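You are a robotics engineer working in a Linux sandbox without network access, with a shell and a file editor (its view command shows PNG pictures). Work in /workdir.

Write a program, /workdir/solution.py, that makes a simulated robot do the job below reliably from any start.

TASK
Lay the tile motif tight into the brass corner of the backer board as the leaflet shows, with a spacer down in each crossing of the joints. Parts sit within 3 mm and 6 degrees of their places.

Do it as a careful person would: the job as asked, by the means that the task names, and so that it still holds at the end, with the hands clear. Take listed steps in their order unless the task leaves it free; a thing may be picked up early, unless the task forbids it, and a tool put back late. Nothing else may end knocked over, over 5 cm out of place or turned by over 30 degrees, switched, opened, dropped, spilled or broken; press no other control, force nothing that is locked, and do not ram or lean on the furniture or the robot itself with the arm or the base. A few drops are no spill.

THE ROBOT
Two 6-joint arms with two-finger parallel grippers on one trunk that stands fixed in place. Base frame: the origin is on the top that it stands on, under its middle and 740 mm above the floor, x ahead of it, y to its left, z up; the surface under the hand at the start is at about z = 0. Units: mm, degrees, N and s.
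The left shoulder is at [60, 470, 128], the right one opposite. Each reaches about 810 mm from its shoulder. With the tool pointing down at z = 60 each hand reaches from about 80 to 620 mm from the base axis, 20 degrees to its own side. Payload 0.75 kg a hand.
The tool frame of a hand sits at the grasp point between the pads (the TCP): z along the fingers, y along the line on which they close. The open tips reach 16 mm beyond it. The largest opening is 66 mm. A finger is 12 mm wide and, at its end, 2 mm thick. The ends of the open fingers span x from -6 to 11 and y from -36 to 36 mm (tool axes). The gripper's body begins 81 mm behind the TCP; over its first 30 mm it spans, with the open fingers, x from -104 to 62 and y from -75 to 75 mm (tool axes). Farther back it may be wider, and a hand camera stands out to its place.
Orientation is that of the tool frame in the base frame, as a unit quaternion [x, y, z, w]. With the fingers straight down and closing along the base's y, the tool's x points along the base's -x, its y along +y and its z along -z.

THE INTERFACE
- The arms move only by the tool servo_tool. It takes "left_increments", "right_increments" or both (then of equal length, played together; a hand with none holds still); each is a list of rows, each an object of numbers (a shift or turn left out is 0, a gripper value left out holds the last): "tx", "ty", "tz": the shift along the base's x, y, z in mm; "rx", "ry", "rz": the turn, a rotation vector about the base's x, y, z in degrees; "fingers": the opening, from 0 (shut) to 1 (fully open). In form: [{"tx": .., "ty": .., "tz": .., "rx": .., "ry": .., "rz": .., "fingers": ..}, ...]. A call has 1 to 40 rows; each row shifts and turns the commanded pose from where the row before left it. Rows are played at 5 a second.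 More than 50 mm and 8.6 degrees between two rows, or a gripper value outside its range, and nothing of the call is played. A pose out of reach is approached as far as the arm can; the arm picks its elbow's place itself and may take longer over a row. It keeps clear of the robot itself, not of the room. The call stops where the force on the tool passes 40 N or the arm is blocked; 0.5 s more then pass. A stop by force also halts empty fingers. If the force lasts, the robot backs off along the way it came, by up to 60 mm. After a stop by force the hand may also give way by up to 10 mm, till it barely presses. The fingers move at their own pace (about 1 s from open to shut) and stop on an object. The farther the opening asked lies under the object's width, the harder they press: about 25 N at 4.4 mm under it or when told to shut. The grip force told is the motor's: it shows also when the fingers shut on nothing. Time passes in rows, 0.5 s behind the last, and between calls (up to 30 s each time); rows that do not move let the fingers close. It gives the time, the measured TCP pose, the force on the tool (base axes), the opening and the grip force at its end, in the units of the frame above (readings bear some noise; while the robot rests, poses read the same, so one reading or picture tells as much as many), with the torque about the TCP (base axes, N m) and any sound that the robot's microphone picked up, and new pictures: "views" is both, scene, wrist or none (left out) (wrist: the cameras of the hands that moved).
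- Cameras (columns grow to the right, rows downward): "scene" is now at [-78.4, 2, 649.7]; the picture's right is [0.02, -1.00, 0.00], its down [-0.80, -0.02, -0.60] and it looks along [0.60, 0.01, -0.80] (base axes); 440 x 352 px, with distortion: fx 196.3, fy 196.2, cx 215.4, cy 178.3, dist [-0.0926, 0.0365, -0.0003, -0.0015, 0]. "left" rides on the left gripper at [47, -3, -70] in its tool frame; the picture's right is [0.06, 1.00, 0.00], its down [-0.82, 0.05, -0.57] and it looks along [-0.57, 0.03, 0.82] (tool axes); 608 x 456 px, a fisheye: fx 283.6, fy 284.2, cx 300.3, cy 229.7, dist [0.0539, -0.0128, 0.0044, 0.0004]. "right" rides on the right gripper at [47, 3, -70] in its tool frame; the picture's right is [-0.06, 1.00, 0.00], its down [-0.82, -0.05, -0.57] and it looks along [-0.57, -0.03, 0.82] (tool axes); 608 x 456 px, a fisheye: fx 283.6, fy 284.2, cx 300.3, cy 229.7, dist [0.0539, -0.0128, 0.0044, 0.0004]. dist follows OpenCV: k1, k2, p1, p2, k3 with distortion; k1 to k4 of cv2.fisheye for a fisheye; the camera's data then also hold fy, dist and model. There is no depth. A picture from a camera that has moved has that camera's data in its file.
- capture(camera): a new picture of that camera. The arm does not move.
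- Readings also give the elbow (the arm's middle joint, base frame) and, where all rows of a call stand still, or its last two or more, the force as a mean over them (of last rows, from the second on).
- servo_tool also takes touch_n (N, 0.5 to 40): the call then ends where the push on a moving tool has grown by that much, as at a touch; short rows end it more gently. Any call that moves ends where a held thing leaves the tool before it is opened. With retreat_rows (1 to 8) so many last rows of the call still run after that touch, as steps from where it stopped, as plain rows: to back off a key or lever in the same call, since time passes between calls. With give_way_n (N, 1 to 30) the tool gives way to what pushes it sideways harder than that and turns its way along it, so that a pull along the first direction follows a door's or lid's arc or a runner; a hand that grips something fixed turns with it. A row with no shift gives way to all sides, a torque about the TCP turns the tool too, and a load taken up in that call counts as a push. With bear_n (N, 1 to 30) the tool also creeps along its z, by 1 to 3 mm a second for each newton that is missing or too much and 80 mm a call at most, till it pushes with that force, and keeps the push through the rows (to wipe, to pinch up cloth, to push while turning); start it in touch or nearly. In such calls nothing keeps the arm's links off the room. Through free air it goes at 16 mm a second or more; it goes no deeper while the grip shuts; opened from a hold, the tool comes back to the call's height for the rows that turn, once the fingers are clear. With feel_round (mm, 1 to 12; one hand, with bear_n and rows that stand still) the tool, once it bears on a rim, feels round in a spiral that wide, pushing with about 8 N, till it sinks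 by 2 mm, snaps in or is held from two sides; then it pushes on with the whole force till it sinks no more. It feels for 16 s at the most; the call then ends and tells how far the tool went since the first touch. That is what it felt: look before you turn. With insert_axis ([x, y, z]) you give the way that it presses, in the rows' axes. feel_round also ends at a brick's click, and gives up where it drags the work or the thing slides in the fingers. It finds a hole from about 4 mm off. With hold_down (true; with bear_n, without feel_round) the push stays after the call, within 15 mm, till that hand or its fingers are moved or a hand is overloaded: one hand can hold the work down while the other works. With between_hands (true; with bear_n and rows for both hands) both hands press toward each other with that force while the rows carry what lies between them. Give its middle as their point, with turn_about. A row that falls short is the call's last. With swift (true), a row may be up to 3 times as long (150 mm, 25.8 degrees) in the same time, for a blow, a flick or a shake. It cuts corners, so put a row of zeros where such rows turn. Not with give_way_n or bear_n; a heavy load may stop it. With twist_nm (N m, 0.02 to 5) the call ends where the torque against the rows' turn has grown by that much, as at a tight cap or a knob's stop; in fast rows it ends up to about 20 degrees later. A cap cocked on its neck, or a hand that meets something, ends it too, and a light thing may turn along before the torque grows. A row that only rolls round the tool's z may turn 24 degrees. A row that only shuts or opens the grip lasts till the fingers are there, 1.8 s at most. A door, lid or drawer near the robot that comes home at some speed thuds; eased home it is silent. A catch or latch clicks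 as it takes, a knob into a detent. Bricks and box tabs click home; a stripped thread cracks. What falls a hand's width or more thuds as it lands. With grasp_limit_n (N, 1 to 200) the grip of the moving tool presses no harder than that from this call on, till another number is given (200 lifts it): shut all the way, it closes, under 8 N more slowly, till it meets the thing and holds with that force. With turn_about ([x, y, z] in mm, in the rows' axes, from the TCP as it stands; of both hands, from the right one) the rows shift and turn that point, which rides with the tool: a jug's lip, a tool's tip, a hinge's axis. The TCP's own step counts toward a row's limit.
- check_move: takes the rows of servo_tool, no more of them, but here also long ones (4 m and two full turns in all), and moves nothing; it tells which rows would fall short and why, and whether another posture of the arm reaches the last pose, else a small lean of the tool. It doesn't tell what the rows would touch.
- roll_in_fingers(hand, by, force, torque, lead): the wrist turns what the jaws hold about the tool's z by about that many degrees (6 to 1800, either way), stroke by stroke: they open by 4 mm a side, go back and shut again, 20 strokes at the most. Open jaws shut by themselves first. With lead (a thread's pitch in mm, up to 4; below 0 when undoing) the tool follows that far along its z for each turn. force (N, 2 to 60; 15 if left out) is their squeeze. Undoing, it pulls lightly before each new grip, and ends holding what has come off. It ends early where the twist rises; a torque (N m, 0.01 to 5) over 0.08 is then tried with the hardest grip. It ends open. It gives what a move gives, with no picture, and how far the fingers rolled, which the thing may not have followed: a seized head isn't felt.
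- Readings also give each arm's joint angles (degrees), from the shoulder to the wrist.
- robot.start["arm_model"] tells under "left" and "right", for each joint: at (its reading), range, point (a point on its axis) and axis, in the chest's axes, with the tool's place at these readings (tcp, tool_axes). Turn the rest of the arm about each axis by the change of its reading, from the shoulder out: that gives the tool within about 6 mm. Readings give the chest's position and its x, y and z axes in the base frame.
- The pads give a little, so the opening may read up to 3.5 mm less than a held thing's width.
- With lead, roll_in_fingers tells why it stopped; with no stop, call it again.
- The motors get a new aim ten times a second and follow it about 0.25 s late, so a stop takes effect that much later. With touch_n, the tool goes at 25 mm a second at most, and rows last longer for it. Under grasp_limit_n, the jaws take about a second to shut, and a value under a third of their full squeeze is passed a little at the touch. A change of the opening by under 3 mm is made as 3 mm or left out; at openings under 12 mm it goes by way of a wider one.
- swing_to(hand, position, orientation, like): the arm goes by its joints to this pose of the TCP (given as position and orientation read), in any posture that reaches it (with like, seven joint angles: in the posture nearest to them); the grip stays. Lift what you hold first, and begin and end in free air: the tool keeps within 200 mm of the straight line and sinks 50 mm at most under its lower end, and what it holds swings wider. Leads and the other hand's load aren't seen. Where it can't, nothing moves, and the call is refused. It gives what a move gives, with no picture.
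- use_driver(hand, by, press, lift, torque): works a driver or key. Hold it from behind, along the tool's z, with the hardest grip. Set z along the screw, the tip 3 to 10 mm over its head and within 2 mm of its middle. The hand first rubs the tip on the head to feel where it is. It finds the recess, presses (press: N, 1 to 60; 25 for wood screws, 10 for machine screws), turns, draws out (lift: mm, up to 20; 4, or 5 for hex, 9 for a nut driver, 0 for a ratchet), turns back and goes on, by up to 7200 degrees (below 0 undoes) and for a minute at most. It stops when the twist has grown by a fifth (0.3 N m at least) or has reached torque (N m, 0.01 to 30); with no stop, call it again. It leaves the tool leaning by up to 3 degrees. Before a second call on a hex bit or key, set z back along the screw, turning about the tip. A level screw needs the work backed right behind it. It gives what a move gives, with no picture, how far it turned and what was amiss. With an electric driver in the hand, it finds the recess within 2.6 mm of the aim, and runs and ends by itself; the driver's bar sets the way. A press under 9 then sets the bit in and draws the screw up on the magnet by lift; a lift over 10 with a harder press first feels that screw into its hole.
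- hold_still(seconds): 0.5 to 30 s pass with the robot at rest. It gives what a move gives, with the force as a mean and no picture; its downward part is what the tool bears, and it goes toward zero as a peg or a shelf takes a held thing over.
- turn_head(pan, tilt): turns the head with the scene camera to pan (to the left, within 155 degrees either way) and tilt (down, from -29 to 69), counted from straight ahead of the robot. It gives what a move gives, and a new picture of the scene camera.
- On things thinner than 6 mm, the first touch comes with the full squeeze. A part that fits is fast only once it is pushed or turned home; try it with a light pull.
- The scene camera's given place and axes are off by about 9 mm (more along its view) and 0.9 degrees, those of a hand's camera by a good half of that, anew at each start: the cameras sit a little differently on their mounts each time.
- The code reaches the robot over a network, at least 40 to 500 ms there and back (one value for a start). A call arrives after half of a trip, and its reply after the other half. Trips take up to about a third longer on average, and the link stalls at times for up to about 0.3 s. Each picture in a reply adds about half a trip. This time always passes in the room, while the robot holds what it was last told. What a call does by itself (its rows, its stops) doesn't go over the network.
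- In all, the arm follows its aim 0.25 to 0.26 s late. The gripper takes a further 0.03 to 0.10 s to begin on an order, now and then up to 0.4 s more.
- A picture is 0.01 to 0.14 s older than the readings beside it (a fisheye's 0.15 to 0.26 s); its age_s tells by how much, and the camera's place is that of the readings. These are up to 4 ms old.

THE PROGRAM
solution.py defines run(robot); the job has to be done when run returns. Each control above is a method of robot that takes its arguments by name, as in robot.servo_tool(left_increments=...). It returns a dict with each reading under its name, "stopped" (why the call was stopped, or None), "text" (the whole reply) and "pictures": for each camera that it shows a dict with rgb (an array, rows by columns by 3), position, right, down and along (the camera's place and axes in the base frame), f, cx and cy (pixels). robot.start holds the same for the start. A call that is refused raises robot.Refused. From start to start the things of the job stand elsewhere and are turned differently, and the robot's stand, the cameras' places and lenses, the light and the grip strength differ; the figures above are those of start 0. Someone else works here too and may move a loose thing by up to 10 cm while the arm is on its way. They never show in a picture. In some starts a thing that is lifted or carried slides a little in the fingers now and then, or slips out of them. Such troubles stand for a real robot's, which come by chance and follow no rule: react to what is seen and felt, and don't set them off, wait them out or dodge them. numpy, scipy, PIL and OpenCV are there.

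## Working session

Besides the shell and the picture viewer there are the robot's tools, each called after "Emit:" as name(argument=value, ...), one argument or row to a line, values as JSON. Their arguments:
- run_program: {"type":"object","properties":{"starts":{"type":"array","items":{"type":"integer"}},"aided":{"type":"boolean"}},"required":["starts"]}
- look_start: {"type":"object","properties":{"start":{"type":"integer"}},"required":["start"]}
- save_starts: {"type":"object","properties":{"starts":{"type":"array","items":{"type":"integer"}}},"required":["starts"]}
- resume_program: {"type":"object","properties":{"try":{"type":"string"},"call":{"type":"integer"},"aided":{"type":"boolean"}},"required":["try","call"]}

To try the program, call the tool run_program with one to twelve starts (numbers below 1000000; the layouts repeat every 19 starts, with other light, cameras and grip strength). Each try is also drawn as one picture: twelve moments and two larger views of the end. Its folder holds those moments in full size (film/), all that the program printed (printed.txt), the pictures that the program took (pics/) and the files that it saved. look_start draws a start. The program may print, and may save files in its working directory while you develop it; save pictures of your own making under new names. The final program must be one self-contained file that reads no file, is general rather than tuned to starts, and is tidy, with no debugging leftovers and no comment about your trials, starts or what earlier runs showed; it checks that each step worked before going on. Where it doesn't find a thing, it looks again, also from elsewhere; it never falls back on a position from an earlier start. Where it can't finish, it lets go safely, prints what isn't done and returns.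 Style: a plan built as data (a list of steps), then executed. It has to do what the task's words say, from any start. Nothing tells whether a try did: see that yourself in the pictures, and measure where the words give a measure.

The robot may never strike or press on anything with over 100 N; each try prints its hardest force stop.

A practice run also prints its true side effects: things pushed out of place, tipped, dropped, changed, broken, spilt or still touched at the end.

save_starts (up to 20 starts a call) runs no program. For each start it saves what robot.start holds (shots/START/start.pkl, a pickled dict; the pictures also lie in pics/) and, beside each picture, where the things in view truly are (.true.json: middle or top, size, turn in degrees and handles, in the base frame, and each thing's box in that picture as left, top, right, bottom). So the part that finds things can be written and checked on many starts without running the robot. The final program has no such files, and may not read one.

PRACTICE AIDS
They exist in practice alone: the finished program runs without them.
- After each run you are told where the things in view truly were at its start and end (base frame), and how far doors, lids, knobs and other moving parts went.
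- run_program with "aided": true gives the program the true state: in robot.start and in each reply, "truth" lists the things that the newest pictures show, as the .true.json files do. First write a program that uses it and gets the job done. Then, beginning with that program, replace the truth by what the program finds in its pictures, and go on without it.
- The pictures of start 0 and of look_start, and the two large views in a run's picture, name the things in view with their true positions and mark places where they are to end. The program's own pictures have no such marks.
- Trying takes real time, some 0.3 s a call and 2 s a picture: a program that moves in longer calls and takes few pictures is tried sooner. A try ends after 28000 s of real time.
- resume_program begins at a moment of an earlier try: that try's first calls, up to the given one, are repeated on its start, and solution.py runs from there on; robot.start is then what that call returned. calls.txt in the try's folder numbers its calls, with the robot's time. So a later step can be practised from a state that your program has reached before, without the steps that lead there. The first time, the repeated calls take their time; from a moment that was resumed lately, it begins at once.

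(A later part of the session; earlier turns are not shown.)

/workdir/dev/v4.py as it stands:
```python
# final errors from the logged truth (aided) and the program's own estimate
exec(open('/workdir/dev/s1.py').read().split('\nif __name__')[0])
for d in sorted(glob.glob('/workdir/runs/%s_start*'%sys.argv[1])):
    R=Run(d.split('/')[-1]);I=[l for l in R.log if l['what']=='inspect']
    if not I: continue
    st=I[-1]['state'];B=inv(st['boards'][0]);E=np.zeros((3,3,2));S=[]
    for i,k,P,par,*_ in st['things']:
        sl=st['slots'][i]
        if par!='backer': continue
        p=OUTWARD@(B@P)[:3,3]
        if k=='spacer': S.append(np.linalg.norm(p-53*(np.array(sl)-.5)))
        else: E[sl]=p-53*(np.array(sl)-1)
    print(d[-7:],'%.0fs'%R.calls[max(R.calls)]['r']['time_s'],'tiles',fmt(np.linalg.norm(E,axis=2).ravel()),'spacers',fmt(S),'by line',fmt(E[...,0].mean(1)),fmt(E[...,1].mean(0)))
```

Emit:
run_program(
  starts=[19,20,23,24,25,26,27,28,29,30,36,37],
  aided=true,
)

```text
start 19: the program ran to its end; ended at 829 s after 350 calls; force stops 0; side effects: none; picture: runs/013_start19/film.png
truly, at the start (base frame, mm): backer board middle [302.0, -24.0, 18.0], turned -179.0 degrees; corner tile middle [386.0, 141.0, 16.0], turned 89.0 degrees; plain tile middle [458.0, 307.0, 17.0], turned -79.0 degrees; corner tile middle [377.0, 323.0, 17.0], turned -71.0 degrees; plain tile middle [463.0, 181.0, 17.0], turned 0.0 degrees; plain tile middle [221.0, 225.0, 17.0], turned 34.0 degrees; plain tile middle [264.0, -191.0, 29.0], turned -89.0 degrees; corner tile middle [224.0, 369.0, 17.0], turned 86.0 degrees; plain tile middle [266.0, -351.0, 29.0], turned -89.0 degrees; corner tile middle [265.0, -271.0, 29.0], turned 1.0 degrees;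 tile spacer middle [367.0, -219.0, 29.0], turned -89.0 degrees; tile spacer middle [408.0, -398.0, 13.0], turned -128.0 degrees; tile spacer middle [489.0, -240.0, 13.0], turned -134.0 degrees; tile spacer middle [448.0, -318.0, 29.0], turned -89.0 degrees; spacer parts board middle [335.0, -270.0, 12.0], turned -89.0 degrees; tile parts board middle [332.0, 258.0, 6.0], turned -90.0 degrees
truly, at the end (base frame, mm): backer board middle [302.0, -24.0, 18.0], turned -179.0 degrees; corner tile middle [250.0, -78.0, 31.0], turned 92.0 degrees; plain tile middle [301.0, 29.0, 31.0], turned -179.0 degrees; corner tile middle [248.0, 28.0, 31.0], turned 2.0 degrees; plain tile middle [248.0, -25.0, 31.0], turned 0.0 degrees; plain tile middle [302.0, -24.0, 31.0], turned -89.0 degrees; plain tile middle [355.0, -23.0, 31.0], turned -89.0 degrees; corner tile middle [354.0, 30.0, 31.0], turned -89.0 degrees; plain tile middle [303.0, -77.0, 31.0], turned -179.0 degrees; corner tile middle [356.0, -76.0, 31.0], turned -179.0 degrees; tile spacer middle [276.0, -51.0, 41.0], turned -87.0 degrees; tile spacer middle [329.0, -50.0, 41.0], turned -89.0 degrees; tile spacer middle [275.0, 2.0, 41.0], turned -89.0 degrees; tile spacer middle [328.0, 3.0, 41.0], turned 2.0 degrees; spacer parts board middle [336.0, -270.0, 12.0], turned -89.0 degrees; tile parts board middle [332.0, 258.0, 6.0], turned -90.0 degrees
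truly, parts that move: cabinet jack release button slides from 0 (shut) to 3 (open) mm: -0 at the start, -0 to -0 on the way, -0 at the end; cabinet jack lifting plate slides from 0 (shut) to 200 (open) mm: -0 at the start, -0 to -0 on the way, -0 at the end
lay the blue tile in row 2, column 3: a blue tile does not lie as it did
set spacer 3: a spacer part is not where it was
The motif is laid and its spacers are set.

start 20: the program ran to its end; ended at 908 s after 409 calls; force stops 0; side effects: none; picture: runs/013_start20/film.png
truly, at the start (base frame, mm): backer board middle [354.0, -21.0, 18.0], turned -89.0 degrees; corner tile middle [248.0, 354.0, 17.0], turned -2.0 degrees; plain tile middle [395.0, 371.0, 14.0], turned -109.0 degrees; corner tile middle [265.0, 279.0, 17.0], turned 65.0 degrees; plain tile middle [344.0, 157.0, 17.0], turned 137.0 degrees; plain tile middle [437.0, 146.0, 17.0], turned 60.0 degrees; plain tile middle [265.0, -196.0, 29.0], turned -96.0 degrees; corner tile middle [204.0, 198.0, 16.0], turned -107.0 degrees; plain tile middle [248.0, -355.0, 29.0], turned -96.0 degrees; corner tile middle [257.0, -276.0, 29.0], turned -6.0 degrees; tile spacer middle [364.0, -237.0, 29.0], turned -96.0 degrees; tile spacer middle [353.0, -336.0, 29.0], turned -96.0 degrees; tile spacer middle [443.0, -246.0, 29.0], turned -96.0 degrees; tile spacer middle [482.0, -305.0, 13.0], turned 19.0 degrees; tile parts board middle [348.0, 243.0, 6.0], turned -88.0 degrees; spacer parts board middle [326.0, -283.0, 12.0], turned -96.0 degrees
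truly, at the end (base frame, mm): backer board middle [354.0, -21.0, 18.0], turned -89.0 degrees; corner tile middle [302.0, -75.0, 31.0], turned 91.0 degrees; plain tile middle [301.0, -23.0, 31.0], turned 91.0 degrees; corner tile middle [300.0, 30.0, 31.0], turned 2.0 degrees; plain tile middle [353.0, 32.0, 31.0], turned -179.0 degrees; plain tile middle [355.0, -22.0, 31.0], turned 1.0 degrees; plain tile middle [356.0, -76.0, 31.0], turned 2.0 degrees; corner tile middle [406.0, 33.0, 31.0], turned -89.0 degrees; plain tile middle [407.0, -19.0, 31.0], turned -179.0 degrees; corner tile middle [409.0, -73.0, 31.0], turned -179.0 degrees; tile spacer middle [382.0, -48.0, 41.0], turned 91.0 degrees; tile spacer middle [380.0, 6.0, 41.0], turned -179.0 degrees; tile spacer middle [327.0, 5.0, 41.0], turned -177.0 degrees; tile spacer middle [329.0, -48.0, 41.0], turned 1.0 degrees; spacer parts board middle [327.0, -283.0, 12.0], turned -96.0 degrees; tile parts board middle [350.0, 241.0, 6.0], turned -88.0 degrees
truly, parts that move: cabinet jack release button slides from 0 (shut) to 3 (open) mm: -0 at the start, -0 to -0 on the way, -0 at the end
lay the yellow tile in row 2, column 2: the left arm stopped short: stopped in row 6 (left hand): the held thing left the tool; the commanded pose is now the measured one
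lay the yellow tile in row 2, column 2: the left arm stopped short: stopped in row 5 (left hand): the held thing left the tool; the commanded pose is now the measured one
The motif is laid and its spacers are set.

start 23: the program ran to its end; ended at 834 s after 387 calls; force stops 0; side effects: none; picture: runs/013_start23/film.png
truly, at the start (base frame, mm): backer board middle [318.0, -81.0, 18.0], turned -89.0 degrees; corner tile middle [434.0, 197.0, 17.0], turned -17.0 degrees; plain tile middle [470.0, 315.0, 15.0], turned 84.0 degrees; corner tile middle [359.0, 275.0, 17.0], turned -81.0 degrees; plain tile middle [313.0, 181.0, 17.0], turned 75.0 degrees; plain tile middle [270.0, 319.0, 17.0], turned 136.0 degrees; plain tile middle [280.0, -245.0, 29.0], turned -90.0 degrees; corner tile middle [205.0, 142.0, 17.0], turned -42.0 degrees; plain tile middle [280.0, -405.0, 29.0], turned -90.0 degrees; corner tile middle [280.0, -325.0, 29.0], turned 0.0 degrees; tile spacer middle [382.0, -275.0, 29.0], turned -90.0 degrees; tile spacer middle [381.0, -453.0, 12.0], turned 56.0 degrees; tile spacer middle [571.0, -422.0, 10.0], turned 91.0 degrees; tile spacer middle [503.0, -332.0, 13.0], turned 125.0 degrees; spacer parts board middle [350.0, -325.0, 12.0], turned -90.0 degrees; tile parts board middle [344.0, 202.0, 6.0], turned -94.0 degrees
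truly, at the end (base frame, mm): backer board middle [318.0, -81.0, 18.0], turned -89.0 degrees; corner tile middle [370.0, -27.0, 31.0], turned -89.0 degrees; plain tile middle [265.0, -83.0, 31.0], turned 1.0 degrees; corner tile middle [264.0, -30.0, 31.0], turned 1.0 degrees; plain tile middle [316.0, -28.0, 31.0], turned 91.0 degrees; plain tile middle [318.0, -82.0, 31.0], turned -89.0 degrees; plain tile middle [319.0, -135.0, 31.0], turned -89.0 degrees; corner tile middle [373.0, -134.0, 31.0], turned -178.0 degrees; plain tile middle [371.0, -81.0, 31.0], turned -178.0 degrees; corner tile middle [266.0, -136.0, 31.0], turned 91.0 degrees; tile spacer middle [346.0, -108.0, 41.0], turned 2.0 degrees; tile spacer middle [291.0, -55.0, 41.0], turned -87.0 degrees; tile spacer middle [292.0, -109.0, 41.0], turned -89.0 degrees; tile spacer middle [344.0, -55.0, 41.0], turned 92.0 degrees; spacer parts board middle [349.0, -325.0, 12.0], turned -90.0 degrees; cabinet jack release button middle [200.0, 664.0, 85.0], slid to -0.0 (shut 0.0, open 3.0)
truly, parts that move: cabinet jack release button slides from 0 (shut) to 3 (open) mm: -0 at the start, -0 to -0 on the way, -0 at the end; cabinet jack lifting plate slides from 0 (shut) to 200 (open) mm: -0 at the start, -0 to -0 on the way, -0 at the end; cabinet jack pump lever turns from 0 (shut) to 10 (open) degrees: -0 at the start, -0 to -0 on the way, -0 at the end
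The motif is laid and its spacers are set.

start 24: the program ran to its end; ended at 793 s after 380 calls; force stops 0; side effects: none; picture: runs/013_start24/film.png
truly, at the start (base frame, mm): backer board middle [322.0, -6.0, 18.0], turned -87.0 degrees; corner tile middle [392.0, 217.0, 17.0], turned -88.0 degrees; plain tile middle [238.0, 176.0, 17.0], turned 20.0 degrees; corner tile middle [309.0, 343.0, 17.0], turned 66.0 degrees; plain tile middle [321.0, 196.0, 17.0], turned -176.0 degrees; plain tile middle [201.0, 274.0, 15.0], turned -36.0 degrees; plain tile middle [209.0, -223.0, 29.0], turned -79.0 degrees; corner tile middle [396.0, 370.0, 14.0], turned 106.0 degrees; plain tile middle [238.0, -380.0, 29.0], turned -79.0 degrees; corner tile middle [223.0, -302.0, 29.0], turned 11.0 degrees; tile spacer middle [315.0, -234.0, 29.0], turned -79.0 degrees; tile spacer middle [333.0, -332.0, 29.0], turned -79.0 degrees; tile spacer middle [464.0, -227.0, 12.0], turned -15.0 degrees; tile spacer middle [412.0, -317.0, 29.0], turned -79.0 degrees; spacer parts board middle [292.0, -289.0, 12.0], turned -79.0 degrees; tile parts board middle [350.0, 245.0, 6.0], turned -90.0 degrees
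truly, at the end (base frame, mm): backer board middle [322.0, -6.0, 18.0], turned -87.0 degrees; corner tile middle [373.0, 49.0, 31.0], turned -87.0 degrees; plain tile middle [375.0, -4.0, 31.0], turned 3.0 degrees; corner tile middle [267.0, 44.0, 31.0], turned 2.0 degrees; plain tile middle [320.0, 47.0, 31.0], turned 93.0 degrees; plain tile middle [322.0, -6.0, 31.0], turned 93.0 degrees; plain tile middle [325.0, -60.0, 31.0], turned -87.0 degrees; corner tile middle [271.0, -62.0, 31.0], turned 93.0 degrees; plain tile middle [269.0, -9.0, 31.0], turned 3.0 degrees; corner tile middle [378.0, -57.0, 31.0], turned -177.0 degrees; tile spacer middle [348.0, 22.0, 41.0], turned -177.0 degrees; tile spacer middle [295.0, 19.0, 41.0], turned 93.0 degrees; tile spacer middle [297.0, -34.0, 41.0], turned 4.0 degrees; tile spacer middle [350.0, -31.0, 41.0], turned 93.0 degrees; spacer parts board middle [292.0, -289.0, 12.0], turned -79.0 degrees; tile parts board middle [350.0, 245.0, 6.0], turned -90.0 degrees
truly, parts that move: cabinet jack release button slides from 0 (shut) to 3 (open) mm: -0 at the start, -0 to -0 on the way, -0 at the end
lay the yellow tile in row 2, column 2: the left arm stopped short: stopped in row 9 (left hand): the held thing left the tool; the commanded pose is now the measured one
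The motif is laid and its spacers are set.

start 25: the program ran to its end; ended at 937 s after 400 calls; force stops 0; side effects: none; picture: runs/013_start25/film.png
truly, at the start (base frame, mm): backer board middle [278.0, 23.0, 18.0], turned -179.0 degrees; corner tile middle [390.0, 215.0, 17.0], turned 170.0 degrees; plain tile middle [378.0, 366.0, 17.0], turned 25.0 degrees; corner tile middle [305.0, 340.0, 17.0], turned -90.0 degrees; plain tile middle [314.0, 261.0, 17.0], turned 149.0 degrees; plain tile middle [249.0, 175.0, 15.0], turned -89.0 degrees; plain tile middle [211.0, -146.0, 29.0], turned -88.0 degrees; corner tile middle [157.0, 265.0, 16.0], turned -131.0 degrees; plain tile middle [215.0, -306.0, 29.0], turned -88.0 degrees; corner tile middle [213.0, -226.0, 29.0], turned 2.0 degrees; tile spacer middle [314.0, -173.0, 29.0], turned -88.0 degrees; tile spacer middle [369.0, -392.0, 10.0], turned -171.0 degrees; tile spacer middle [394.0, -171.0, 29.0], turned -88.0 degrees; tile spacer middle [440.0, -231.0, 13.0], turned 130.0 degrees; spacer parts board middle [283.0, -224.0, 12.0], turned -88.0 degrees; tile parts board middle [300.0, 295.0, 6.0], turned -90.0 degrees
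truly, at the end (base frame, mm): backer board middle [278.0, 23.0, 18.0], turned -179.0 degrees; corner tile middle [226.0, -31.0, 31.0], turned 92.0 degrees; plain tile middle [276.0, 76.0, 31.0], turned -89.0 degrees; corner tile middle [223.0, 75.0, 31.0], turned 1.0 degrees; plain tile middle [331.0, 25.0, 31.0], turned -179.0 degrees; plain tile middle [278.0, 23.0, 31.0], turned 92.0 degrees; plain tile middle [225.0, 22.0, 31.0], turned 91.0 degrees; corner tile middle [330.0, 77.0, 31.0], turned -89.0 degrees; plain tile middle [279.0, -30.0, 31.0], turned 1.0 degrees; corner tile middle [332.0, -29.0, 31.0], turned -179.0 degrees; tile spacer middle [304.0, 50.0, 41.0], turned -179.0 degrees; tile spacer middle [251.0, 49.0, 41.0], turned -88.0 degrees; tile spacer middle [252.0, -4.0, 41.0], turned -89.0 degrees; tile spacer middle [305.0, -3.0, 41.0], turned -89.0 degrees; tile parts board middle [300.0, 295.0, 6.0], turned -90.0 degrees; spacer parts board middle [283.0, -224.0, 12.0], turned -88.0 degrees
lay the blue tile in row 2, column 3: the right arm stopped short: stopped in row 6 (right hand): the held thing left the tool; the commanded pose is now the measured one
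lay the corner tile in row 3, column 1: a corner part is not where it was
The motif is laid and its spacers are set.

start 26: the program ran to its end; ended at 783 s after 353 calls; force stops 0; side effects: none; picture: runs/013_start26/film.png
truly, at the start (base frame, mm): backer board middle [369.0, -18.0, 18.0], turned -89.0 degrees; corner tile middle [421.0, 372.0, 14.0], turned -158.0 degrees; plain tile middle [425.0, 277.0, 17.0], turned -73.0 degrees; corner tile middle [325.0, 309.0, 17.0], turned -10.0 degrees; plain tile middle [355.0, 200.0, 17.0], turned -90.0 degrees; plain tile middle [219.0, 351.0, 17.0], turned -49.0 degrees; plain tile middle [255.0, -227.0, 29.0], turned -85.0 degrees; corner tile middle [250.0, 224.0, 17.0], turned -92.0 degrees; plain tile middle [268.0, -387.0, 29.0], turned -85.0 degrees; corner tile middle [262.0, -307.0, 29.0], turned 5.0 degrees; tile spacer middle [359.0, -249.0, 29.0], turned -85.0 degrees; tile spacer middle [367.0, -348.0, 29.0], turned -85.0 degrees; tile spacer middle [479.0, -220.0, 13.0], turned 67.0 degrees; tile spacer middle [447.0, -341.0, 29.0], turned -85.0 degrees; spacer parts board middle [331.0, -301.0, 12.0], turned -85.0 degrees; tile parts board middle [350.0, 245.0, 6.0], turned -90.0 degrees
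truly, at the end (base frame, mm): backer board middle [369.0, -18.0, 18.0], turned -89.0 degrees; corner tile middle [317.0, -72.0, 31.0], turned 90.0 degrees; plain tile middle [316.0, -20.0, 31.0], turned -178.0 degrees; corner tile middle [421.0, 36.0, 31.0], turned -89.0 degrees; plain tile middle [368.0, 35.0, 31.0], turned 91.0 degrees; plain tile middle [369.0, -18.0, 31.0], turned 91.0 degrees; plain tile middle [370.0, -71.0, 31.0], turned -89.0 degrees; corner tile middle [315.0, 34.0, 31.0], turned 1.0 degrees; plain tile middle [423.0, -18.0, 31.0], turned 91.0 degrees; corner tile middle [424.0, -70.0, 31.0], turned -179.0 degrees; tile spacer middle [395.0, 9.0, 41.0], turned 92.0 degrees; tile spacer middle [342.0, 8.0, 41.0], turned 1.0 degrees; tile spacer middle [344.0, -45.0, 41.0], turned -89.0 degrees; tile spacer middle [397.0, -44.0, 41.0], turned 1.0 degrees; spacer parts board middle [328.0, -301.0, 12.0], turned -85.0 degrees; tile parts board middle [351.0, 243.0, 6.0], turned -90.0 degrees
truly, parts that move: cabinet jack release button slides from 0 (shut) to 3 (open) mm: -0 at the start, -0 to -0 on the way, -0 at the end
set spacer 4: the fingers do not get down round a spacer part
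The motif is laid and its spacers are set.

start 27: the program ran to its end; ended at 1030 s after 389 calls; force stops 0; side effects: none; picture: runs/013_start27/film.png
truly, at the start (base frame, mm): backer board middle [347.0, 47.0, 18.0], turned 91.0 degrees; corner tile middle [449.0, 278.0, 17.0], turned -66.0 degrees; plain tile middle [357.0, 339.0, 17.0], turned -140.0 degrees; corner tile middle [343.0, 419.0, 14.0], turned -4.0 degrees; plain tile middle [458.0, 392.0, 17.0], turned 10.0 degrees; plain tile middle [222.0, 396.0, 17.0], turned -126.0 degrees; plain tile middle [280.0, -145.0, 29.0], turned -90.0 degrees; corner tile middle [272.0, 290.0, 17.0], turned 106.0 degrees; plain tile middle [280.0, -305.0, 29.0], turned -90.0 degrees; corner tile middle [280.0, -225.0, 29.0], turned 0.0 degrees; tile spacer middle [382.0, -175.0, 29.0], turned -90.0 degrees; tile spacer middle [428.0, -94.0, 13.0], turned 62.0 degrees; tile spacer middle [503.0, -231.0, 13.0], turned 122.0 degrees; tile spacer middle [153.0, -276.0, 10.0], turned -142.0 degrees; spacer parts board middle [350.0, -225.0, 12.0], turned -90.0 degrees; tile parts board middle [333.0, 294.0, 6.0], turned -88.0 degrees
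truly, at the end (base frame, mm): backer board middle [347.0, 47.0, 18.0], turned 91.0 degrees; corner tile middle [293.0, 100.0, 31.0], turned 1.0 degrees; plain tile middle [400.0, 48.0, 31.0], turned 91.0 degrees; corner tile middle [401.0, -5.0, 31.0], turned -180.0 degrees; plain tile middle [346.0, 101.0, 31.0], turned -90.0 degrees; plain tile middle [347.0, 48.0, 31.0], turned 0.0 degrees; plain tile middle [347.0, -6.0, 31.0], turned -89.0 degrees; corner tile middle [399.0, 101.0, 31.0], turned -89.0 degrees; plain tile middle [293.0, 47.0, 31.0], turned -180.0 degrees; corner tile middle [294.0, -7.0, 31.0], turned 91.0 degrees; tile spacer middle [320.0, 74.0, 41.0], turned 91.0 degrees; tile spacer middle [374.0, 21.0, 41.0], turned 2.0 degrees; tile spacer middle [320.0, 20.0, 41.0], turned -89.0 degrees; tile spacer middle [373.0, 74.0, 41.0], turned -179.0 degrees; tile parts board middle [333.0, 294.0, 6.0], turned -88.0 degrees; spacer parts board middle [350.0, -225.0, 12.0], turned -90.0 degrees
truly, parts that move: cabinet jack release button slides from 0 (shut) to 3 (open) mm: -0 at the start, -0 to -0 on the way, -0 at the end
lay the teal tile in row 3, column 2: a teal part is not where it was
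set spacer 2: a spacer part is not where it was
The motif is laid and its spacers are set.

start 28: the program ran to its end; ended at 835 s after 362 calls; force stops 0; side effects: none; picture: runs/013_start28/film.png
truly, at the start (base frame, mm): backer board middle [286.0, 28.0, 18.0], turned -94.0 degrees; corner tile middle [387.0, 232.0, 17.0], turned 82.0 degrees; plain tile middle [314.0, 418.0, 15.0], turned -36.0 degrees; corner tile middle [286.0, 327.0, 17.0], turned -178.0 degrees; plain tile middle [301.0, 224.0, 17.0], turned 91.0 degrees; plain tile middle [168.0, 317.0, 17.0], turned -101.0 degrees; plain tile middle [230.0, -145.0, 29.0], turned -90.0 degrees; corner tile middle [203.0, 197.0, 17.0], turned -35.0 degrees; plain tile middle [230.0, -305.0, 29.0], turned -90.0 degrees; corner tile middle [230.0, -225.0, 29.0], turned 0.0 degrees; tile spacer middle [164.0, -353.0, 13.0], turned 105.0 degrees; tile spacer middle [467.0, -212.0, 10.0], turned 89.0 degrees; tile spacer middle [307.0, -356.0, 13.0], turned 38.0 degrees; tile spacer middle [453.0, -336.0, 12.0], turned -75.0 degrees; spacer parts board middle [300.0, -225.0, 12.0], turned -90.0 degrees; orange t-shirt middle [574.0, 9.0, 50.0], its own corners (two of the hem, then the upper outer ends) [[673.0, -34.0, 6.0], [640.0, -16.0, 5.0], [670.0, 49.0, 35.0], [670.0, 34.0, 8.0]], the middle of its top edge [515.0, 30.0, 82.0], 13% lying open
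truly, at the end (base frame, mm): backer board middle [286.0, 28.0, 18.0], turned -94.0 degrees; corner tile middle [236.0, 85.0, 31.0], turned -4.0 degrees; plain tile middle [339.0, 24.0, 31.0], turned 86.0 degrees; corner tile middle [229.0, -21.0, 31.0], turned 87.0 degrees; plain tile middle [290.0, 81.0, 31.0], turned -4.0 degrees; plain tile middle [286.0, 27.0, 31.0], turned -5.0 degrees; plain tile middle [281.0, -25.0, 31.0], turned -95.0 degrees; corner tile middle [343.0, 77.0, 31.0], turned -94.0 degrees; plain tile middle [233.0, 32.0, 31.0], turned 85.0 degrees; corner tile middle [335.0, -29.0, 31.0], turned 177.0 degrees; tile spacer middle [262.0, 56.0, 41.0], turned -94.0 degrees; tile spacer middle [257.0, 4.0, 41.0], turned 86.0 degrees; tile spacer middle [315.0, 52.0, 41.0], turned 176.0 degrees; tile spacer middle [310.0, -1.0, 41.0], turned -94.0 degrees; tile parts board middle [300.0, 297.0, 6.0], turned -90.0 degrees; spacer parts board middle [299.0, -225.0, 12.0], turned -90.0 degrees
lay the corner tile in row 1, column 1: a corner part is not where it was
The motif is laid and its spacers are set.

start 29: the program ran to its end; ended at 1033 s after 449 calls; force stops 0; side effects: none; picture: runs/013_start29/film.png
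truly, at the start (base frame, mm): backer board middle [302.0, -13.0, 18.0], turned -86.0 degrees; corner tile middle [329.0, 369.0, 15.0], turned 112.0 degrees; plain tile middle [209.0, 209.0, 17.0], turned 82.0 degrees; corner tile middle [406.0, 366.0, 16.0], turned 95.0 degrees; plain tile middle [290.0, 287.0, 17.0], turned -94.0 degrees; plain tile middle [160.0, 313.0, 17.0], turned 29.0 degrees; plain tile middle [230.0, -195.0, 29.0], turned -90.0 degrees; corner tile middle [379.0, 158.0, 17.0], turned 170.0 degrees; plain tile middle [230.0, -355.0, 29.0], turned -90.0 degrees; corner tile middle [230.0, -275.0, 29.0], turned 0.0 degrees; tile spacer middle [476.0, -372.0, 10.0], turned -134.0 degrees; tile spacer middle [398.0, -414.0, 10.0], turned 97.0 degrees; tile spacer middle [412.0, -225.0, 29.0], turned -90.0 degrees; tile spacer middle [356.0, -424.0, 10.0], turned -14.0 degrees; tile parts board middle [299.0, 246.0, 6.0], turned -89.0 degrees; orange t-shirt middle [574.0, -41.0, 50.0], its own corners (two of the hem, then the upper outer ends) [[673.0, -84.0, 6.0], [640.0, -66.0, 5.0], [670.0, -1.0, 35.0], [670.0, -16.0, 8.0]], the middle of its top edge [515.0, -20.0, 82.0], 13% lying open
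truly, at the end (base frame, mm): backer board middle [302.0, -13.0, 18.0], turned -86.0 degrees; corner tile middle [245.0, 36.0, 31.0], turned 3.0 degrees; plain tile middle [249.0, -17.0, 31.0], turned 4.0 degrees; corner tile middle [252.0, -70.0, 31.0], turned 93.0 degrees; plain tile middle [298.0, 40.0, 31.0], turned -176.0 degrees; plain tile middle [302.0, -13.0, 31.0], turned -86.0 degrees; plain tile middle [305.0, -67.0, 31.0], turned -87.0 degrees; corner tile middle [351.0, 43.0, 31.0], turned -86.0 degrees; plain tile middle [355.0, -11.0, 31.0], turned -86.0 degrees; corner tile middle [358.0, -63.0, 31.0], turned -176.0 degrees; tile spacer middle [330.0, -39.0, 41.0], turned -176.0 degrees; tile spacer middle [277.0, -41.0, 41.0], turned -176.0 degrees; tile spacer middle [327.0, 15.0, 41.0], turned -86.0 degrees; tile spacer middle [273.0, 12.0, 41.0], turned -176.0 degrees; spacer parts board middle [300.0, -275.0, 12.0], turned -90.0 degrees; tile parts board middle [299.0, 246.0, 6.0], turned -89.0 degrees
truly, parts that move: cabinet jack release button slides from 0 (shut) to 3 (open) mm: -0 at the start, -0 to -0 on the way, -0 at the end
lay the corner tile in row 3, column 3: the fingers do not get down round a corner part
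lay the corner tile in row 3, column 3: a corner tile does not lie as it did
lay the corner tile in row 3, column 3: a corner part is not where it was
The motif is laid and its spacers are set.

start 30: the program ran to its end; ended at 605 s after 218 calls; force stops 0; side effects: none; picture: runs/013_start30/film.png
truly, at the start (base frame, mm): backer board middle [314.0, 18.0, 18.0], turned -89.0 degrees; corner tile middle [221.0, 352.0, 17.0], turned 83.0 degrees; plain tile middle [386.0, 209.0, 17.0], turned -55.0 degrees; corner tile middle [342.0, 415.0, 16.0], turned 53.0 degrees; plain tile middle [305.0, 250.0, 17.0], turned -90.0 degrees; plain tile middle [150.0, 332.0, 14.0], turned -96.0 degrees; plain tile middle [230.0, -145.0, 29.0], turned -90.0 degrees; corner tile middle [234.0, 203.0, 17.0], turned -115.0 degrees; plain tile middle [230.0, -305.0, 29.0], turned -90.0 degrees; corner tile middle [230.0, -225.0, 29.0], turned 0.0 degrees; tile spacer middle [332.0, -175.0, 29.0], turned -90.0 degrees; tile spacer middle [332.0, -275.0, 29.0], turned -90.0 degrees; tile spacer middle [412.0, -175.0, 29.0], turned -90.0 degrees; tile spacer middle [358.0, -392.0, 10.0], turned -176.0 degrees; spacer parts board middle [300.0, -225.0, 12.0], turned -90.0 degrees; tile parts board middle [300.0, 295.0, 6.0], turned -90.0 degrees
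truly, at the end (base frame, mm): backer board middle [314.0, 18.0, 18.0], turned -89.0 degrees; corner tile middle [221.0, 352.0, 17.0], turned 83.0 degrees; plain tile middle [367.0, 19.0, 31.0], turned -180.0 degrees; corner tile middle [366.0, 71.0, 31.0], turned -89.0 degrees; plain tile middle [313.0, 71.0, 31.0], turned 1.0 degrees; plain tile middle [150.0, 332.0, 14.0], turned -96.0 degrees; plain tile middle [230.0, -145.0, 29.0], turned -90.0 degrees; corner tile middle [234.0, 203.0, 17.0], turned -115.0 degrees; plain tile middle [230.0, -305.0, 29.0], turned -90.0 degrees; corner tile middle [368.0, -36.0, 31.0], turned -180.0 degrees; tile spacer middle [332.0, -175.0, 29.0], turned -90.0 degrees; tile spacer middle [332.0, -275.0, 29.0], turned -90.0 degrees; tile spacer middle [412.0, -175.0, 29.0], turned -90.0 degrees; tile spacer middle [358.0, -392.0, 10.0], turned -176.0 degrees; tile parts board middle [300.0, 295.0, 6.0], turned -90.0 degrees; spacer parts board middle [300.0, -225.0, 12.0], turned -90.0 degrees
lay the blue tile in row 2, column 1: a blue part is not where it was
lay the yellow tile in row 2, column 2: a yellow part is not where it was
lay the yellow tile in row 2, column 2: no hand can take a yellow tile
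lay the yellow tile in row 2, column 2: no hand can take a yellow tile
lay the yellow tile in row 2, column 2: no hand can take a yellow tile
lay the yellow tile in row 2, column 2: no hand can take a yellow tile
lay the yellow tile in row 2, column 2: a yellow part is not where it was
lay the yellow tile in row 2, column 2: no hand can take a yellow tile
Not done: lay the yellow tile in row 2, column 2; lay the blue tile in row 2, column 3; lay the corner tile in row 3, column 1; lay the teal tile in row 3, column 2; lay the corner tile in row 3, column 3; set spacer 1; set spacer 2; set spacer 3; set spacer 4; close up the joints; check the motif

start 36: the program ran to its end; ended at 733 s after 329 calls; force stops 0; side effects: none; picture: runs/013_start36/film.png
truly, at the start (base frame, mm): backer board middle [372.0, -21.0, 18.0], turned -93.0 degrees; corner tile middle [238.0, 207.0, 17.0], turned 79.0 degrees; plain tile middle [369.0, 355.0, 15.0], turned -73.0 degrees; corner tile middle [389.0, 261.0, 17.0], turned 2.0 degrees; plain tile middle [310.0, 201.0, 17.0], turned 153.0 degrees; plain tile middle [412.0, 167.0, 17.0], turned 83.0 degrees; plain tile middle [265.0, -186.0, 29.0], turned -90.0 degrees; corner tile middle [244.0, 365.0, 15.0], turned -136.0 degrees; plain tile middle [265.0, -346.0, 29.0], turned -90.0 degrees; corner tile middle [265.0, -266.0, 29.0], turned 0.0 degrees; tile spacer middle [499.0, -369.0, 10.0], turned -109.0 degrees; tile spacer middle [367.0, -316.0, 29.0], turned -90.0 degrees; tile spacer middle [447.0, -216.0, 29.0], turned -90.0 degrees; tile spacer middle [442.0, -396.0, 13.0], turned -157.0 degrees; spacer parts board middle [335.0, -266.0, 12.0], turned -90.0 degrees; tile parts board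 middle [322.0, 235.0, 6.0], turned -94.0 degrees
truly, at the end (base frame, mm): backer board middle [373.0, -21.0, 18.0], turned -93.0 degrees; corner tile middle [317.0, -71.0, 31.0], turned 87.0 degrees; plain tile middle [320.0, -19.0, 31.0], turned 88.0 degrees; corner tile middle [322.0, 35.0, 31.0], turned -3.0 degrees; plain tile middle [375.0, 32.0, 31.0], turned -3.0 degrees; plain tile middle [373.0, -21.0, 31.0], turned -3.0 degrees; plain tile middle [370.0, -73.0, 31.0], turned -3.0 degrees; corner tile middle [428.0, 30.0, 31.0], turned -93.0 degrees; plain tile middle [426.0, -23.0, 31.0], turned 177.0 degrees; corner tile middle [423.0, -76.0, 31.0], turned 178.0 degrees; tile spacer middle [345.0, -46.0, 41.0], turned 88.0 degrees; tile spacer middle [398.0, -48.0, 41.0], turned 177.0 degrees; tile spacer middle [348.0, 7.0, 41.0], turned -93.0 degrees; tile spacer middle [401.0, 4.0, 41.0], turned -2.0 degrees; spacer parts board middle [335.0, -266.0, 12.0], turned -90.0 degrees; tile parts board middle [326.0, 232.0, 6.0], turned -94.0 degrees
lay the corner tile in row 3, column 1: a corner part is not where it was
The motif is laid and its spacers are set.

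start 37: the program ran to its end; ended at 802 s after 344 calls; force stops 0; side effects: none; picture: runs/013_start37/film.png
truly, at the start (base frame, mm): backer board middle [303.0, 76.0, 18.0], turned -176.0 degrees; corner tile middle [383.0, 248.0, 17.0], turned -172.0 degrees; plain tile middle [370.0, 443.0, 17.0], turned 170.0 degrees; corner tile middle [262.0, 458.0, 17.0], turned -57.0 degrees; plain tile middle [238.0, 369.0, 17.0], turned 7.0 degrees; plain tile middle [455.0, 471.0, 14.0], turned -65.0 degrees; plain tile middle [192.0, -138.0, 29.0], turned -82.0 degrees; corner tile middle [239.0, 294.0, 17.0], turned 64.0 degrees; plain tile middle [215.0, -296.0, 29.0], turned -82.0 degrees; corner tile middle [204.0, -217.0, 29.0], turned 8.0 degrees; tile spacer middle [297.0, -153.0, 29.0], turned -82.0 degrees; tile spacer middle [312.0, -252.0, 29.0], turned -82.0 degrees; tile spacer middle [377.0, -141.0, 29.0], turned -82.0 degrees; tile spacer middle [504.0, -254.0, 10.0], turned -80.0 degrees; spacer parts board middle [273.0, -207.0, 12.0], turned -82.0 degrees; tile parts board middle [350.0, 345.0, 6.0], turned -90.0 degrees
truly, at the end (base frame, mm): backer board middle [303.0, 76.0, 18.0], turned -176.0 degrees; corner tile middle [247.0, 125.0, 31.0], turned 4.0 degrees; plain tile middle [299.0, 130.0, 31.0], turned -85.0 degrees; corner tile middle [360.0, 27.0, 31.0], turned -176.0 degrees; plain tile middle [356.0, 80.0, 31.0], turned 5.0 degrees; plain tile middle [303.0, 77.0, 31.0], turned -86.0 degrees; plain tile middle [251.0, 73.0, 31.0], turned -86.0 degrees; corner tile middle [352.0, 132.0, 31.0], turned -87.0 degrees; plain tile middle [307.0, 24.0, 31.0], turned -176.0 degrees; corner tile middle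 [254.0, 19.0, 31.0], turned 94.0 degrees; tile spacer middle [331.0, 52.0, 41.0], turned -177.0 degrees; tile spacer middle [328.0, 105.0, 41.0], turned -176.0 degrees; tile spacer middle [279.0, 49.0, 41.0], turned 4.0 degrees; tile spacer middle [275.0, 101.0, 41.0], turned 94.0 degrees; tile parts board middle [350.0, 345.0, 6.0], turned -90.0 degrees; spacer parts board middle [272.0, -207.0, 12.0], turned -82.0 degrees
The motif is laid and its spacers are set.
```

```bash
cd /workdir; python3 dev/lg.py tb 013 | cut -c1-220; python3 dev/v4.py 013 | cut -c1-200
```

```text
19 138 lay_tile (1, 2)>place_tile (1, 2)>take_tile a blue tile does not lie as it did
19 274 set_spacer (1, 0)>fetch_spacer (1, 0)>take_spacer>find_again a spacer part is not where it was
20 111 lay_tile (1, 1)>place_tile (1, 1)>take_tile>close_on the left arm stopped short: stopped in row 6 (left hand): the held thing left the tool; the commanded pose is now the measured one
20 128 lay_tile (1, 1)>place_tile (1, 1)>carry>travel>cruise the left arm stopped short: stopped in row 5 (left hand): the held thing left the tool; the commanded pose is now the measured one
24 120 lay_tile (1, 1)>place_tile (1, 1)>carry>travel>cruise the left arm stopped short: stopped in row 9 (left hand): the held thing left the tool; the commanded pose is now the measured one
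25 156 lay_tile (1, 2)>place_tile (1, 2)>carry>travel>cruise the right arm stopped short: stopped in row 6 (right hand): the held thing left the tool; the commanded pose is now the measured one
25 197 lay_tile (2, 0)>place_tile (2, 0)>take_tile>find_again a corner part is not where it was
26 284 set_spacer (1, 1)>fetch_spacer (1, 1)>take_spacer>close_on the fingers do not get down round a spacer part
27 199 lay_tile (2, 1)>place_tile (2, 1)>take_tile>find_again a teal part is not where it was
27 286 set_spacer (0, 1)>fetch_spacer (0, 1)>take_spacer>find_again a spacer part is not where it was
28 13 lay_tile (0, 0)>place_tile (0, 0)>take_tile>find_again a corner part is not where it was
29 224 lay_tile (2, 2)>place_tile (2, 2)>take_tile>close_on the fingers do not get down round a corner part
29 237 lay_tile (2, 2)>place_tile (2, 2)>take_tile a corner tile does not lie as it did
29 250 lay_tile (2, 2)>place_tile (2, 2)>take_tile>find_again a corner part is not where it was
30 109 lay_tile (1, 0)>place_tile (1, 0)>take_tile>find_again a blue part is not where it was
30 151 lay_tile (1, 1)>place_tile (1, 1)>study>find_again a yellow part is not where it was
30 162 lay_tile (1, 1)>place_tile (1, 1) no hand can take a yellow tile
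30 173 lay_tile (1, 1)>place_tile (1, 1) no hand can take a yellow tile
30 184 lay_tile (1, 1)>place_tile (1, 1) no hand can take a yellow tile
30 195 lay_tile (1, 1)>place_tile (1, 1) no hand can take a yellow tile
30 206 lay_tile (1, 1)>place_tile (1, 1)>study>find_again a yellow part is not where it was
30 217 lay_tile (1, 1)>place_tile (1, 1) no hand can take a yellow tile
36 143 lay_tile (2, 0)>place_tile (2, 0)>take_tile>find_again a corner part is not where it was
start19 829s tiles (0.9 0.2 0.2 0.3 0.7 1.1 0.8 0.5 0.4) spacers (0.3 0.2 0.6 0.5) by line (-0.1 0.5 0.3) (-0.5 0.3 0.3)
start20 908s tiles (1.0 1.0 0.7 0.9 0.6 1.4 0.1 0.4 0.4) spacers (0.8 0.8 0.5 0.8) by line (-0.5 -0.5 0.1) (-0.5 -0.1 0.4)
start23 834s tiles (0.9 1.2 1.0 0.8 1.0 1.2 0.2 0.9 0.3) spacers (1.0 1.3 0.1 0.8) by line (-0.2 0.4 0.2) (-0.6 1.0 0.6)
start24 793s tiles (1.2 0.7 0.6 1.2 0.4 0.7 0.3 0.6 0.3) spacers (0.9 0.9 0.7 0.8) by line (-0.7 -0.7 0.1) (-0.5 -0.1 0.2)
start25 937s tiles (0.8 0.6 0.2 1.1 0.5 0.5 0.7 0.4 0.3) spacers (0.2 0.3 1.0 0.3) by line (-0.1 0.6 0.2) (-0.7 0.3 -0.0)
start26 783s tiles (0.9 0.7 0.5 0.5 0.3 0.5 0.3 0.5 0.6) spacers (0.4 0.9 0.1 0.3) by line (-0.5 0.1 -0.0) (-0.5 0.4 -0.1)
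start27 1030s tiles (0.3 0.9 0.3 0.9 0.4 0.5 0.8 0.4 0.1) spacers (0.7 0.8 0.6 0.7) by line (-0.1 -0.1 0.3) (-0.5 0.6 0.3)
start28 835s tiles (1.0 0.3 0.3 0.9 0.2 1.2 0.9 0.7 0.4) spacers (0.8 0.6 0.8 0.6) by line (-0.0 0.2 0.3) (-0.7 -0.2 -0.1)
start29 1033s tiles (0.9 0.9 0.5 0.9 0.9 0.6 0.2 0.4 0.1) spacers (1.1 1.0 0.6 0.9) by line (-0.4 0.0 -0.0) (-0.6 -0.0 0.3)
start36 733s tiles (0.9 0.1 0.4 0.9 0.2 0.5 0.3 0.5 0.2) spacers (0.7 0.3 0.8 0.5) by line (-0.2 -0.2 -0.2) (-0.6 0.1 -0.3)
start37 802s tiles (1.0 0.5 0.2 0.6 0.5 1.0 0.3 0.6 0.5) spacers (0.1 0.5 0.2 0.5) by line (-0.2 0.7 0.1) (-0.3 0.3 -0.1)
```

View /workdir/runs/013_start30/film.png

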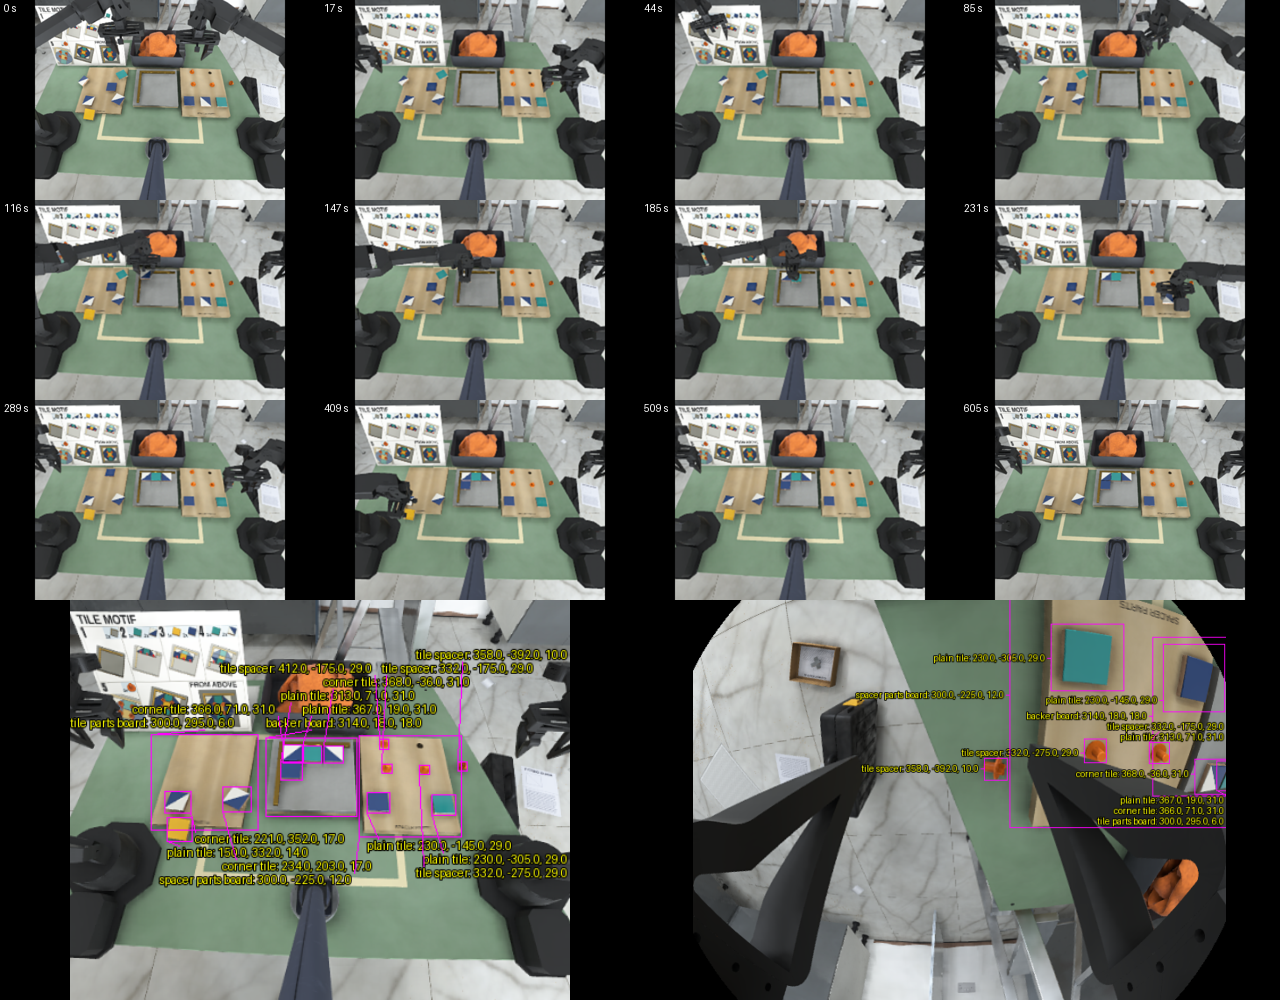

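```bash
cd /workdir && cat dev/u6.py; python3 dev/lg.py tr 013:30 140 175 | cut -c1-170; python3 dev/lg.py im 013:30@151,162
```

```text
exec(open('/workdir/dev/s1.py').read().split('\nif __name__')[0])
def tiler_at(R,n):
    "Tiler with the scene as after the last state at or before call n"
    m=max(k for k in R.states if k<=n and R.states[k][0]['what']=='look')
    nxt=[l['n'] for l in R.log if l['what']=='before' and l['n']>m]
    sc,arm=R.thaw(nxt[0] if nxt else m)
    T=Tiler.__new__(Tiler);T.scene=sc;T.backer=sc.backer;T.arms=sc.arms;T.closed_up=set();return T
def things(sc):
    for t in sc.things: print('  ',t.kind,t.slot,'loose' if t.parent is None else 'laid' if t.parent is sc.backer else 'held',fmt(t.position,0),'t%.0f'%tilt_of(t.pose),'y%.0f'%yaw_of(t.pose),'az%.0f'%(np.arctan2(t.pose[1,2],t.pose[0,2])/RAD),'m%.2f'%t.match,'%d/%d'%(t.seen,t.expected))
if __name__=='__main__':
    for a in sys.argv[1:]:
        run,n=a.split('@');T=tiler_at(Run(run),int(n));print(a);things(T.scene)
140 l cruise r11 o65.8 g0 F(-3 6 0) tip(-52.1 -2.0 50.3) B114/148 bl/b(-47.3 -0.7 36.0) y0.1 t0.0 85/113
141 l poise_fin r3 o65.8 g0 F(-2 6 -1) 
142 l poise_fin r6 o65.8 g0 F(1 -4 2) tip(-48.5 -1.2 39.4) B111/143 bl/b(-47.2 -0.8 36.0) y0.2 t0.0 117/130
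143 l push_tile r3 o65.8 g0 F(1 -2 2) 
144 l stroke r2 o44.1 g0 F(-2 3 -1) tip(-49.7 -1.6 35.6) B86/105 bl/b(-53.3 -1.0 36.0) y0.4 t0.0 90/104
145 l push_tile r2 o66.1 g0 F(-2 3 -1) 
146 l push_tile r5 o66.1 g0 F(-3 5 -1) 
147 l cruise r10 o66.1 g0 F(1 -3 1) tip(-54.3 0.4 48.1) B166/200 bl/b(-53.2 -0.9 36.0) y0.3 t0.0 88/121
148 l poise_fin r5 o66.1 g0 F(1 -2 1) tip(-53.1 0.6 37.5) B138/181 bl/b(-53.3 -0.8 36.0) y0.1 t0.0 99/131
149 l push_tile r2 o66.1 g0 F(0 -2 2) 
150 l push_tile r5 o66.1 g0 F(1 -0 -4) tip(-52.9 -0.4 58.8) B138/181 bl/b(-53.3 -0.8 36.0) y0.1 t0.0 99/131
151 l cruise r13 o66.1 g0 F(4 -4 -2) tip(-315.5 -151.1 65.6) B0/0 co/l(-331.5 -88.1 21.7) y-7.4 t0.1 71/73
   !! a yellow part is not where it was
152 l cruise r15 o66.1 g0 F(-3 1 -2) 
153 r cruise r16 o66.1 g0 F(-4 -10 -3) tip(31.7 -26.0 162.3) B202/219 co/b(54.4 52.9 36.0) y-0.4 t0.0 59/69
154 r cruise r12 o66.1 g0 F(4 4 2) tip(305.4 -110.5 164.5) B31/37 te/l(321.4 -88.4 33.6) y-0.8 t0.1 61/61
155 r cruise r8 o66.1 g0 F(-4 -2 -3) tip(315.5 8.9 162.2) B38/39 sp/l(293.2 14.0 23.9) y1.3 t0.3 27/27 m0.92
156 r cruise r8 o66.1 g0 F(-6 -1 -2) tip(314.3 121.4 164.9) B43/44 sp/l(293.0 14.6 23.9) y1.4 t0.3 27/27 m0.92
157 r cruise r11 o66.1 g0 F(5 1 2) 
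158 l cruise r15 o66.1 g0 F(-4 7 -2) tip(-33.8 -24.7 162.4) B207/207 bl/b(-53.5 -0.7 36.0) y-0.1 t0.0 59/61
159 l cruise r12 o66.1 g0 F(3 -4 2) tip(-273.8 -105.9 165.0) B76/76 co/l(-334.7 -88.8 21.8) y-7.2 t0.1 71/73
160 l cruise r8 o66.1 g0 F(-5 2 -2) tip(-283.8 15.7 161.4) B130/143 co/l(-335.5 -89.2 21.8) y-7.1 t0.1 71/73
161 l cruise r7 o66.1 g0 F(-7 2 -2) tip(-283.8 120.5 162.9) B63/71 co/l(-335.7 -88.8 21.8) y-7.2 t0.1 71/73
162 l cruise r14 o66.1 g0 F(2 -5 -1) tip(-305.0 -161.1 72.8) B0/0 ye/l(-317.6 -161.6 17.2) y-7.4 t20.8 81/84
   !! no hand can take a yellow tile
163 l cruise r15 o66.1 g0 F(-4 -0 -2) 
164 r cruise r16 o66.1 g0 F(-5 -10 -4) tip(30.1 -27.0 163.6) B203/223 co/b(54.2 53.3 36.0) y-0.4 t0.0 64/68
165 r cruise r13 o66.1 g0 F(2 4 2) tip(303.9 -111.3 164.7) B34/38 te/l(321.5 -88.1 33.6) y-0.9 t0.1 61/61
166 r cruise r8 o66.1 g0 F(-5 -2 -2) tip(313.9 8.3 165.7) B37/40 sp/l(293.2 14.7 23.9) y1.9 t0.3 27/27 m0.92
167 r cruise r8 o66.1 g0 F(-6 -3 -1) tip(315.7 117.7 163.6) B40/40 sp/l(293.1 14.9 23.9) y2.0 t0.3 27/27 m0.92
168 r cruise r11 o66.1 g0 F(5 1 1) 
169 l cruise r15 o66.1 g0 F(-4 8 -2) tip(-29.1 -24.9 163.3) B210/212 bl/b(-53.4 -0.5 36.0) y-0.1 t0.0 58/61
170 l cruise r12 o66.1 g0 F(3 -4 1) tip(-273.4 -109.9 166.1) B72/76 co/l(-334.8 -89.0 21.8) y-6.9 t0.1 70/72
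171 l cruise r8 o66.1 g0 F(-4 2 -2) tip(-285.9 13.7 163.8) B123/135 co/l(-335.3 -89.2 21.8) y-6.9 t0.1 70/72
172 l cruise r8 o66.1 g0 F(-6 3 -3) tip(-285.4 122.4 165.8) B69/78 co/l(-335.4 -88.8 21.8) y-6.9 t0.1 70/72
173 l cruise r17 o66.1 g0 F(3 -4 1) tip(-318.7 -164.8 68.0) B0/0 ye/l(-317.1 -162.4 15.9) y-6.7 t19.2 64/89
   !! no hand can take a yellow tile
174 l cruise r16 o66.1 g0 F(-3 1 -2) 
175 r cruise r16 o66.1 g0 F(-3 -7 -2) tip(31.8 -25.8 160.3) B195/217 co/b(54.2 53.4 36.0) y-0.4 t0.0 62/69
```

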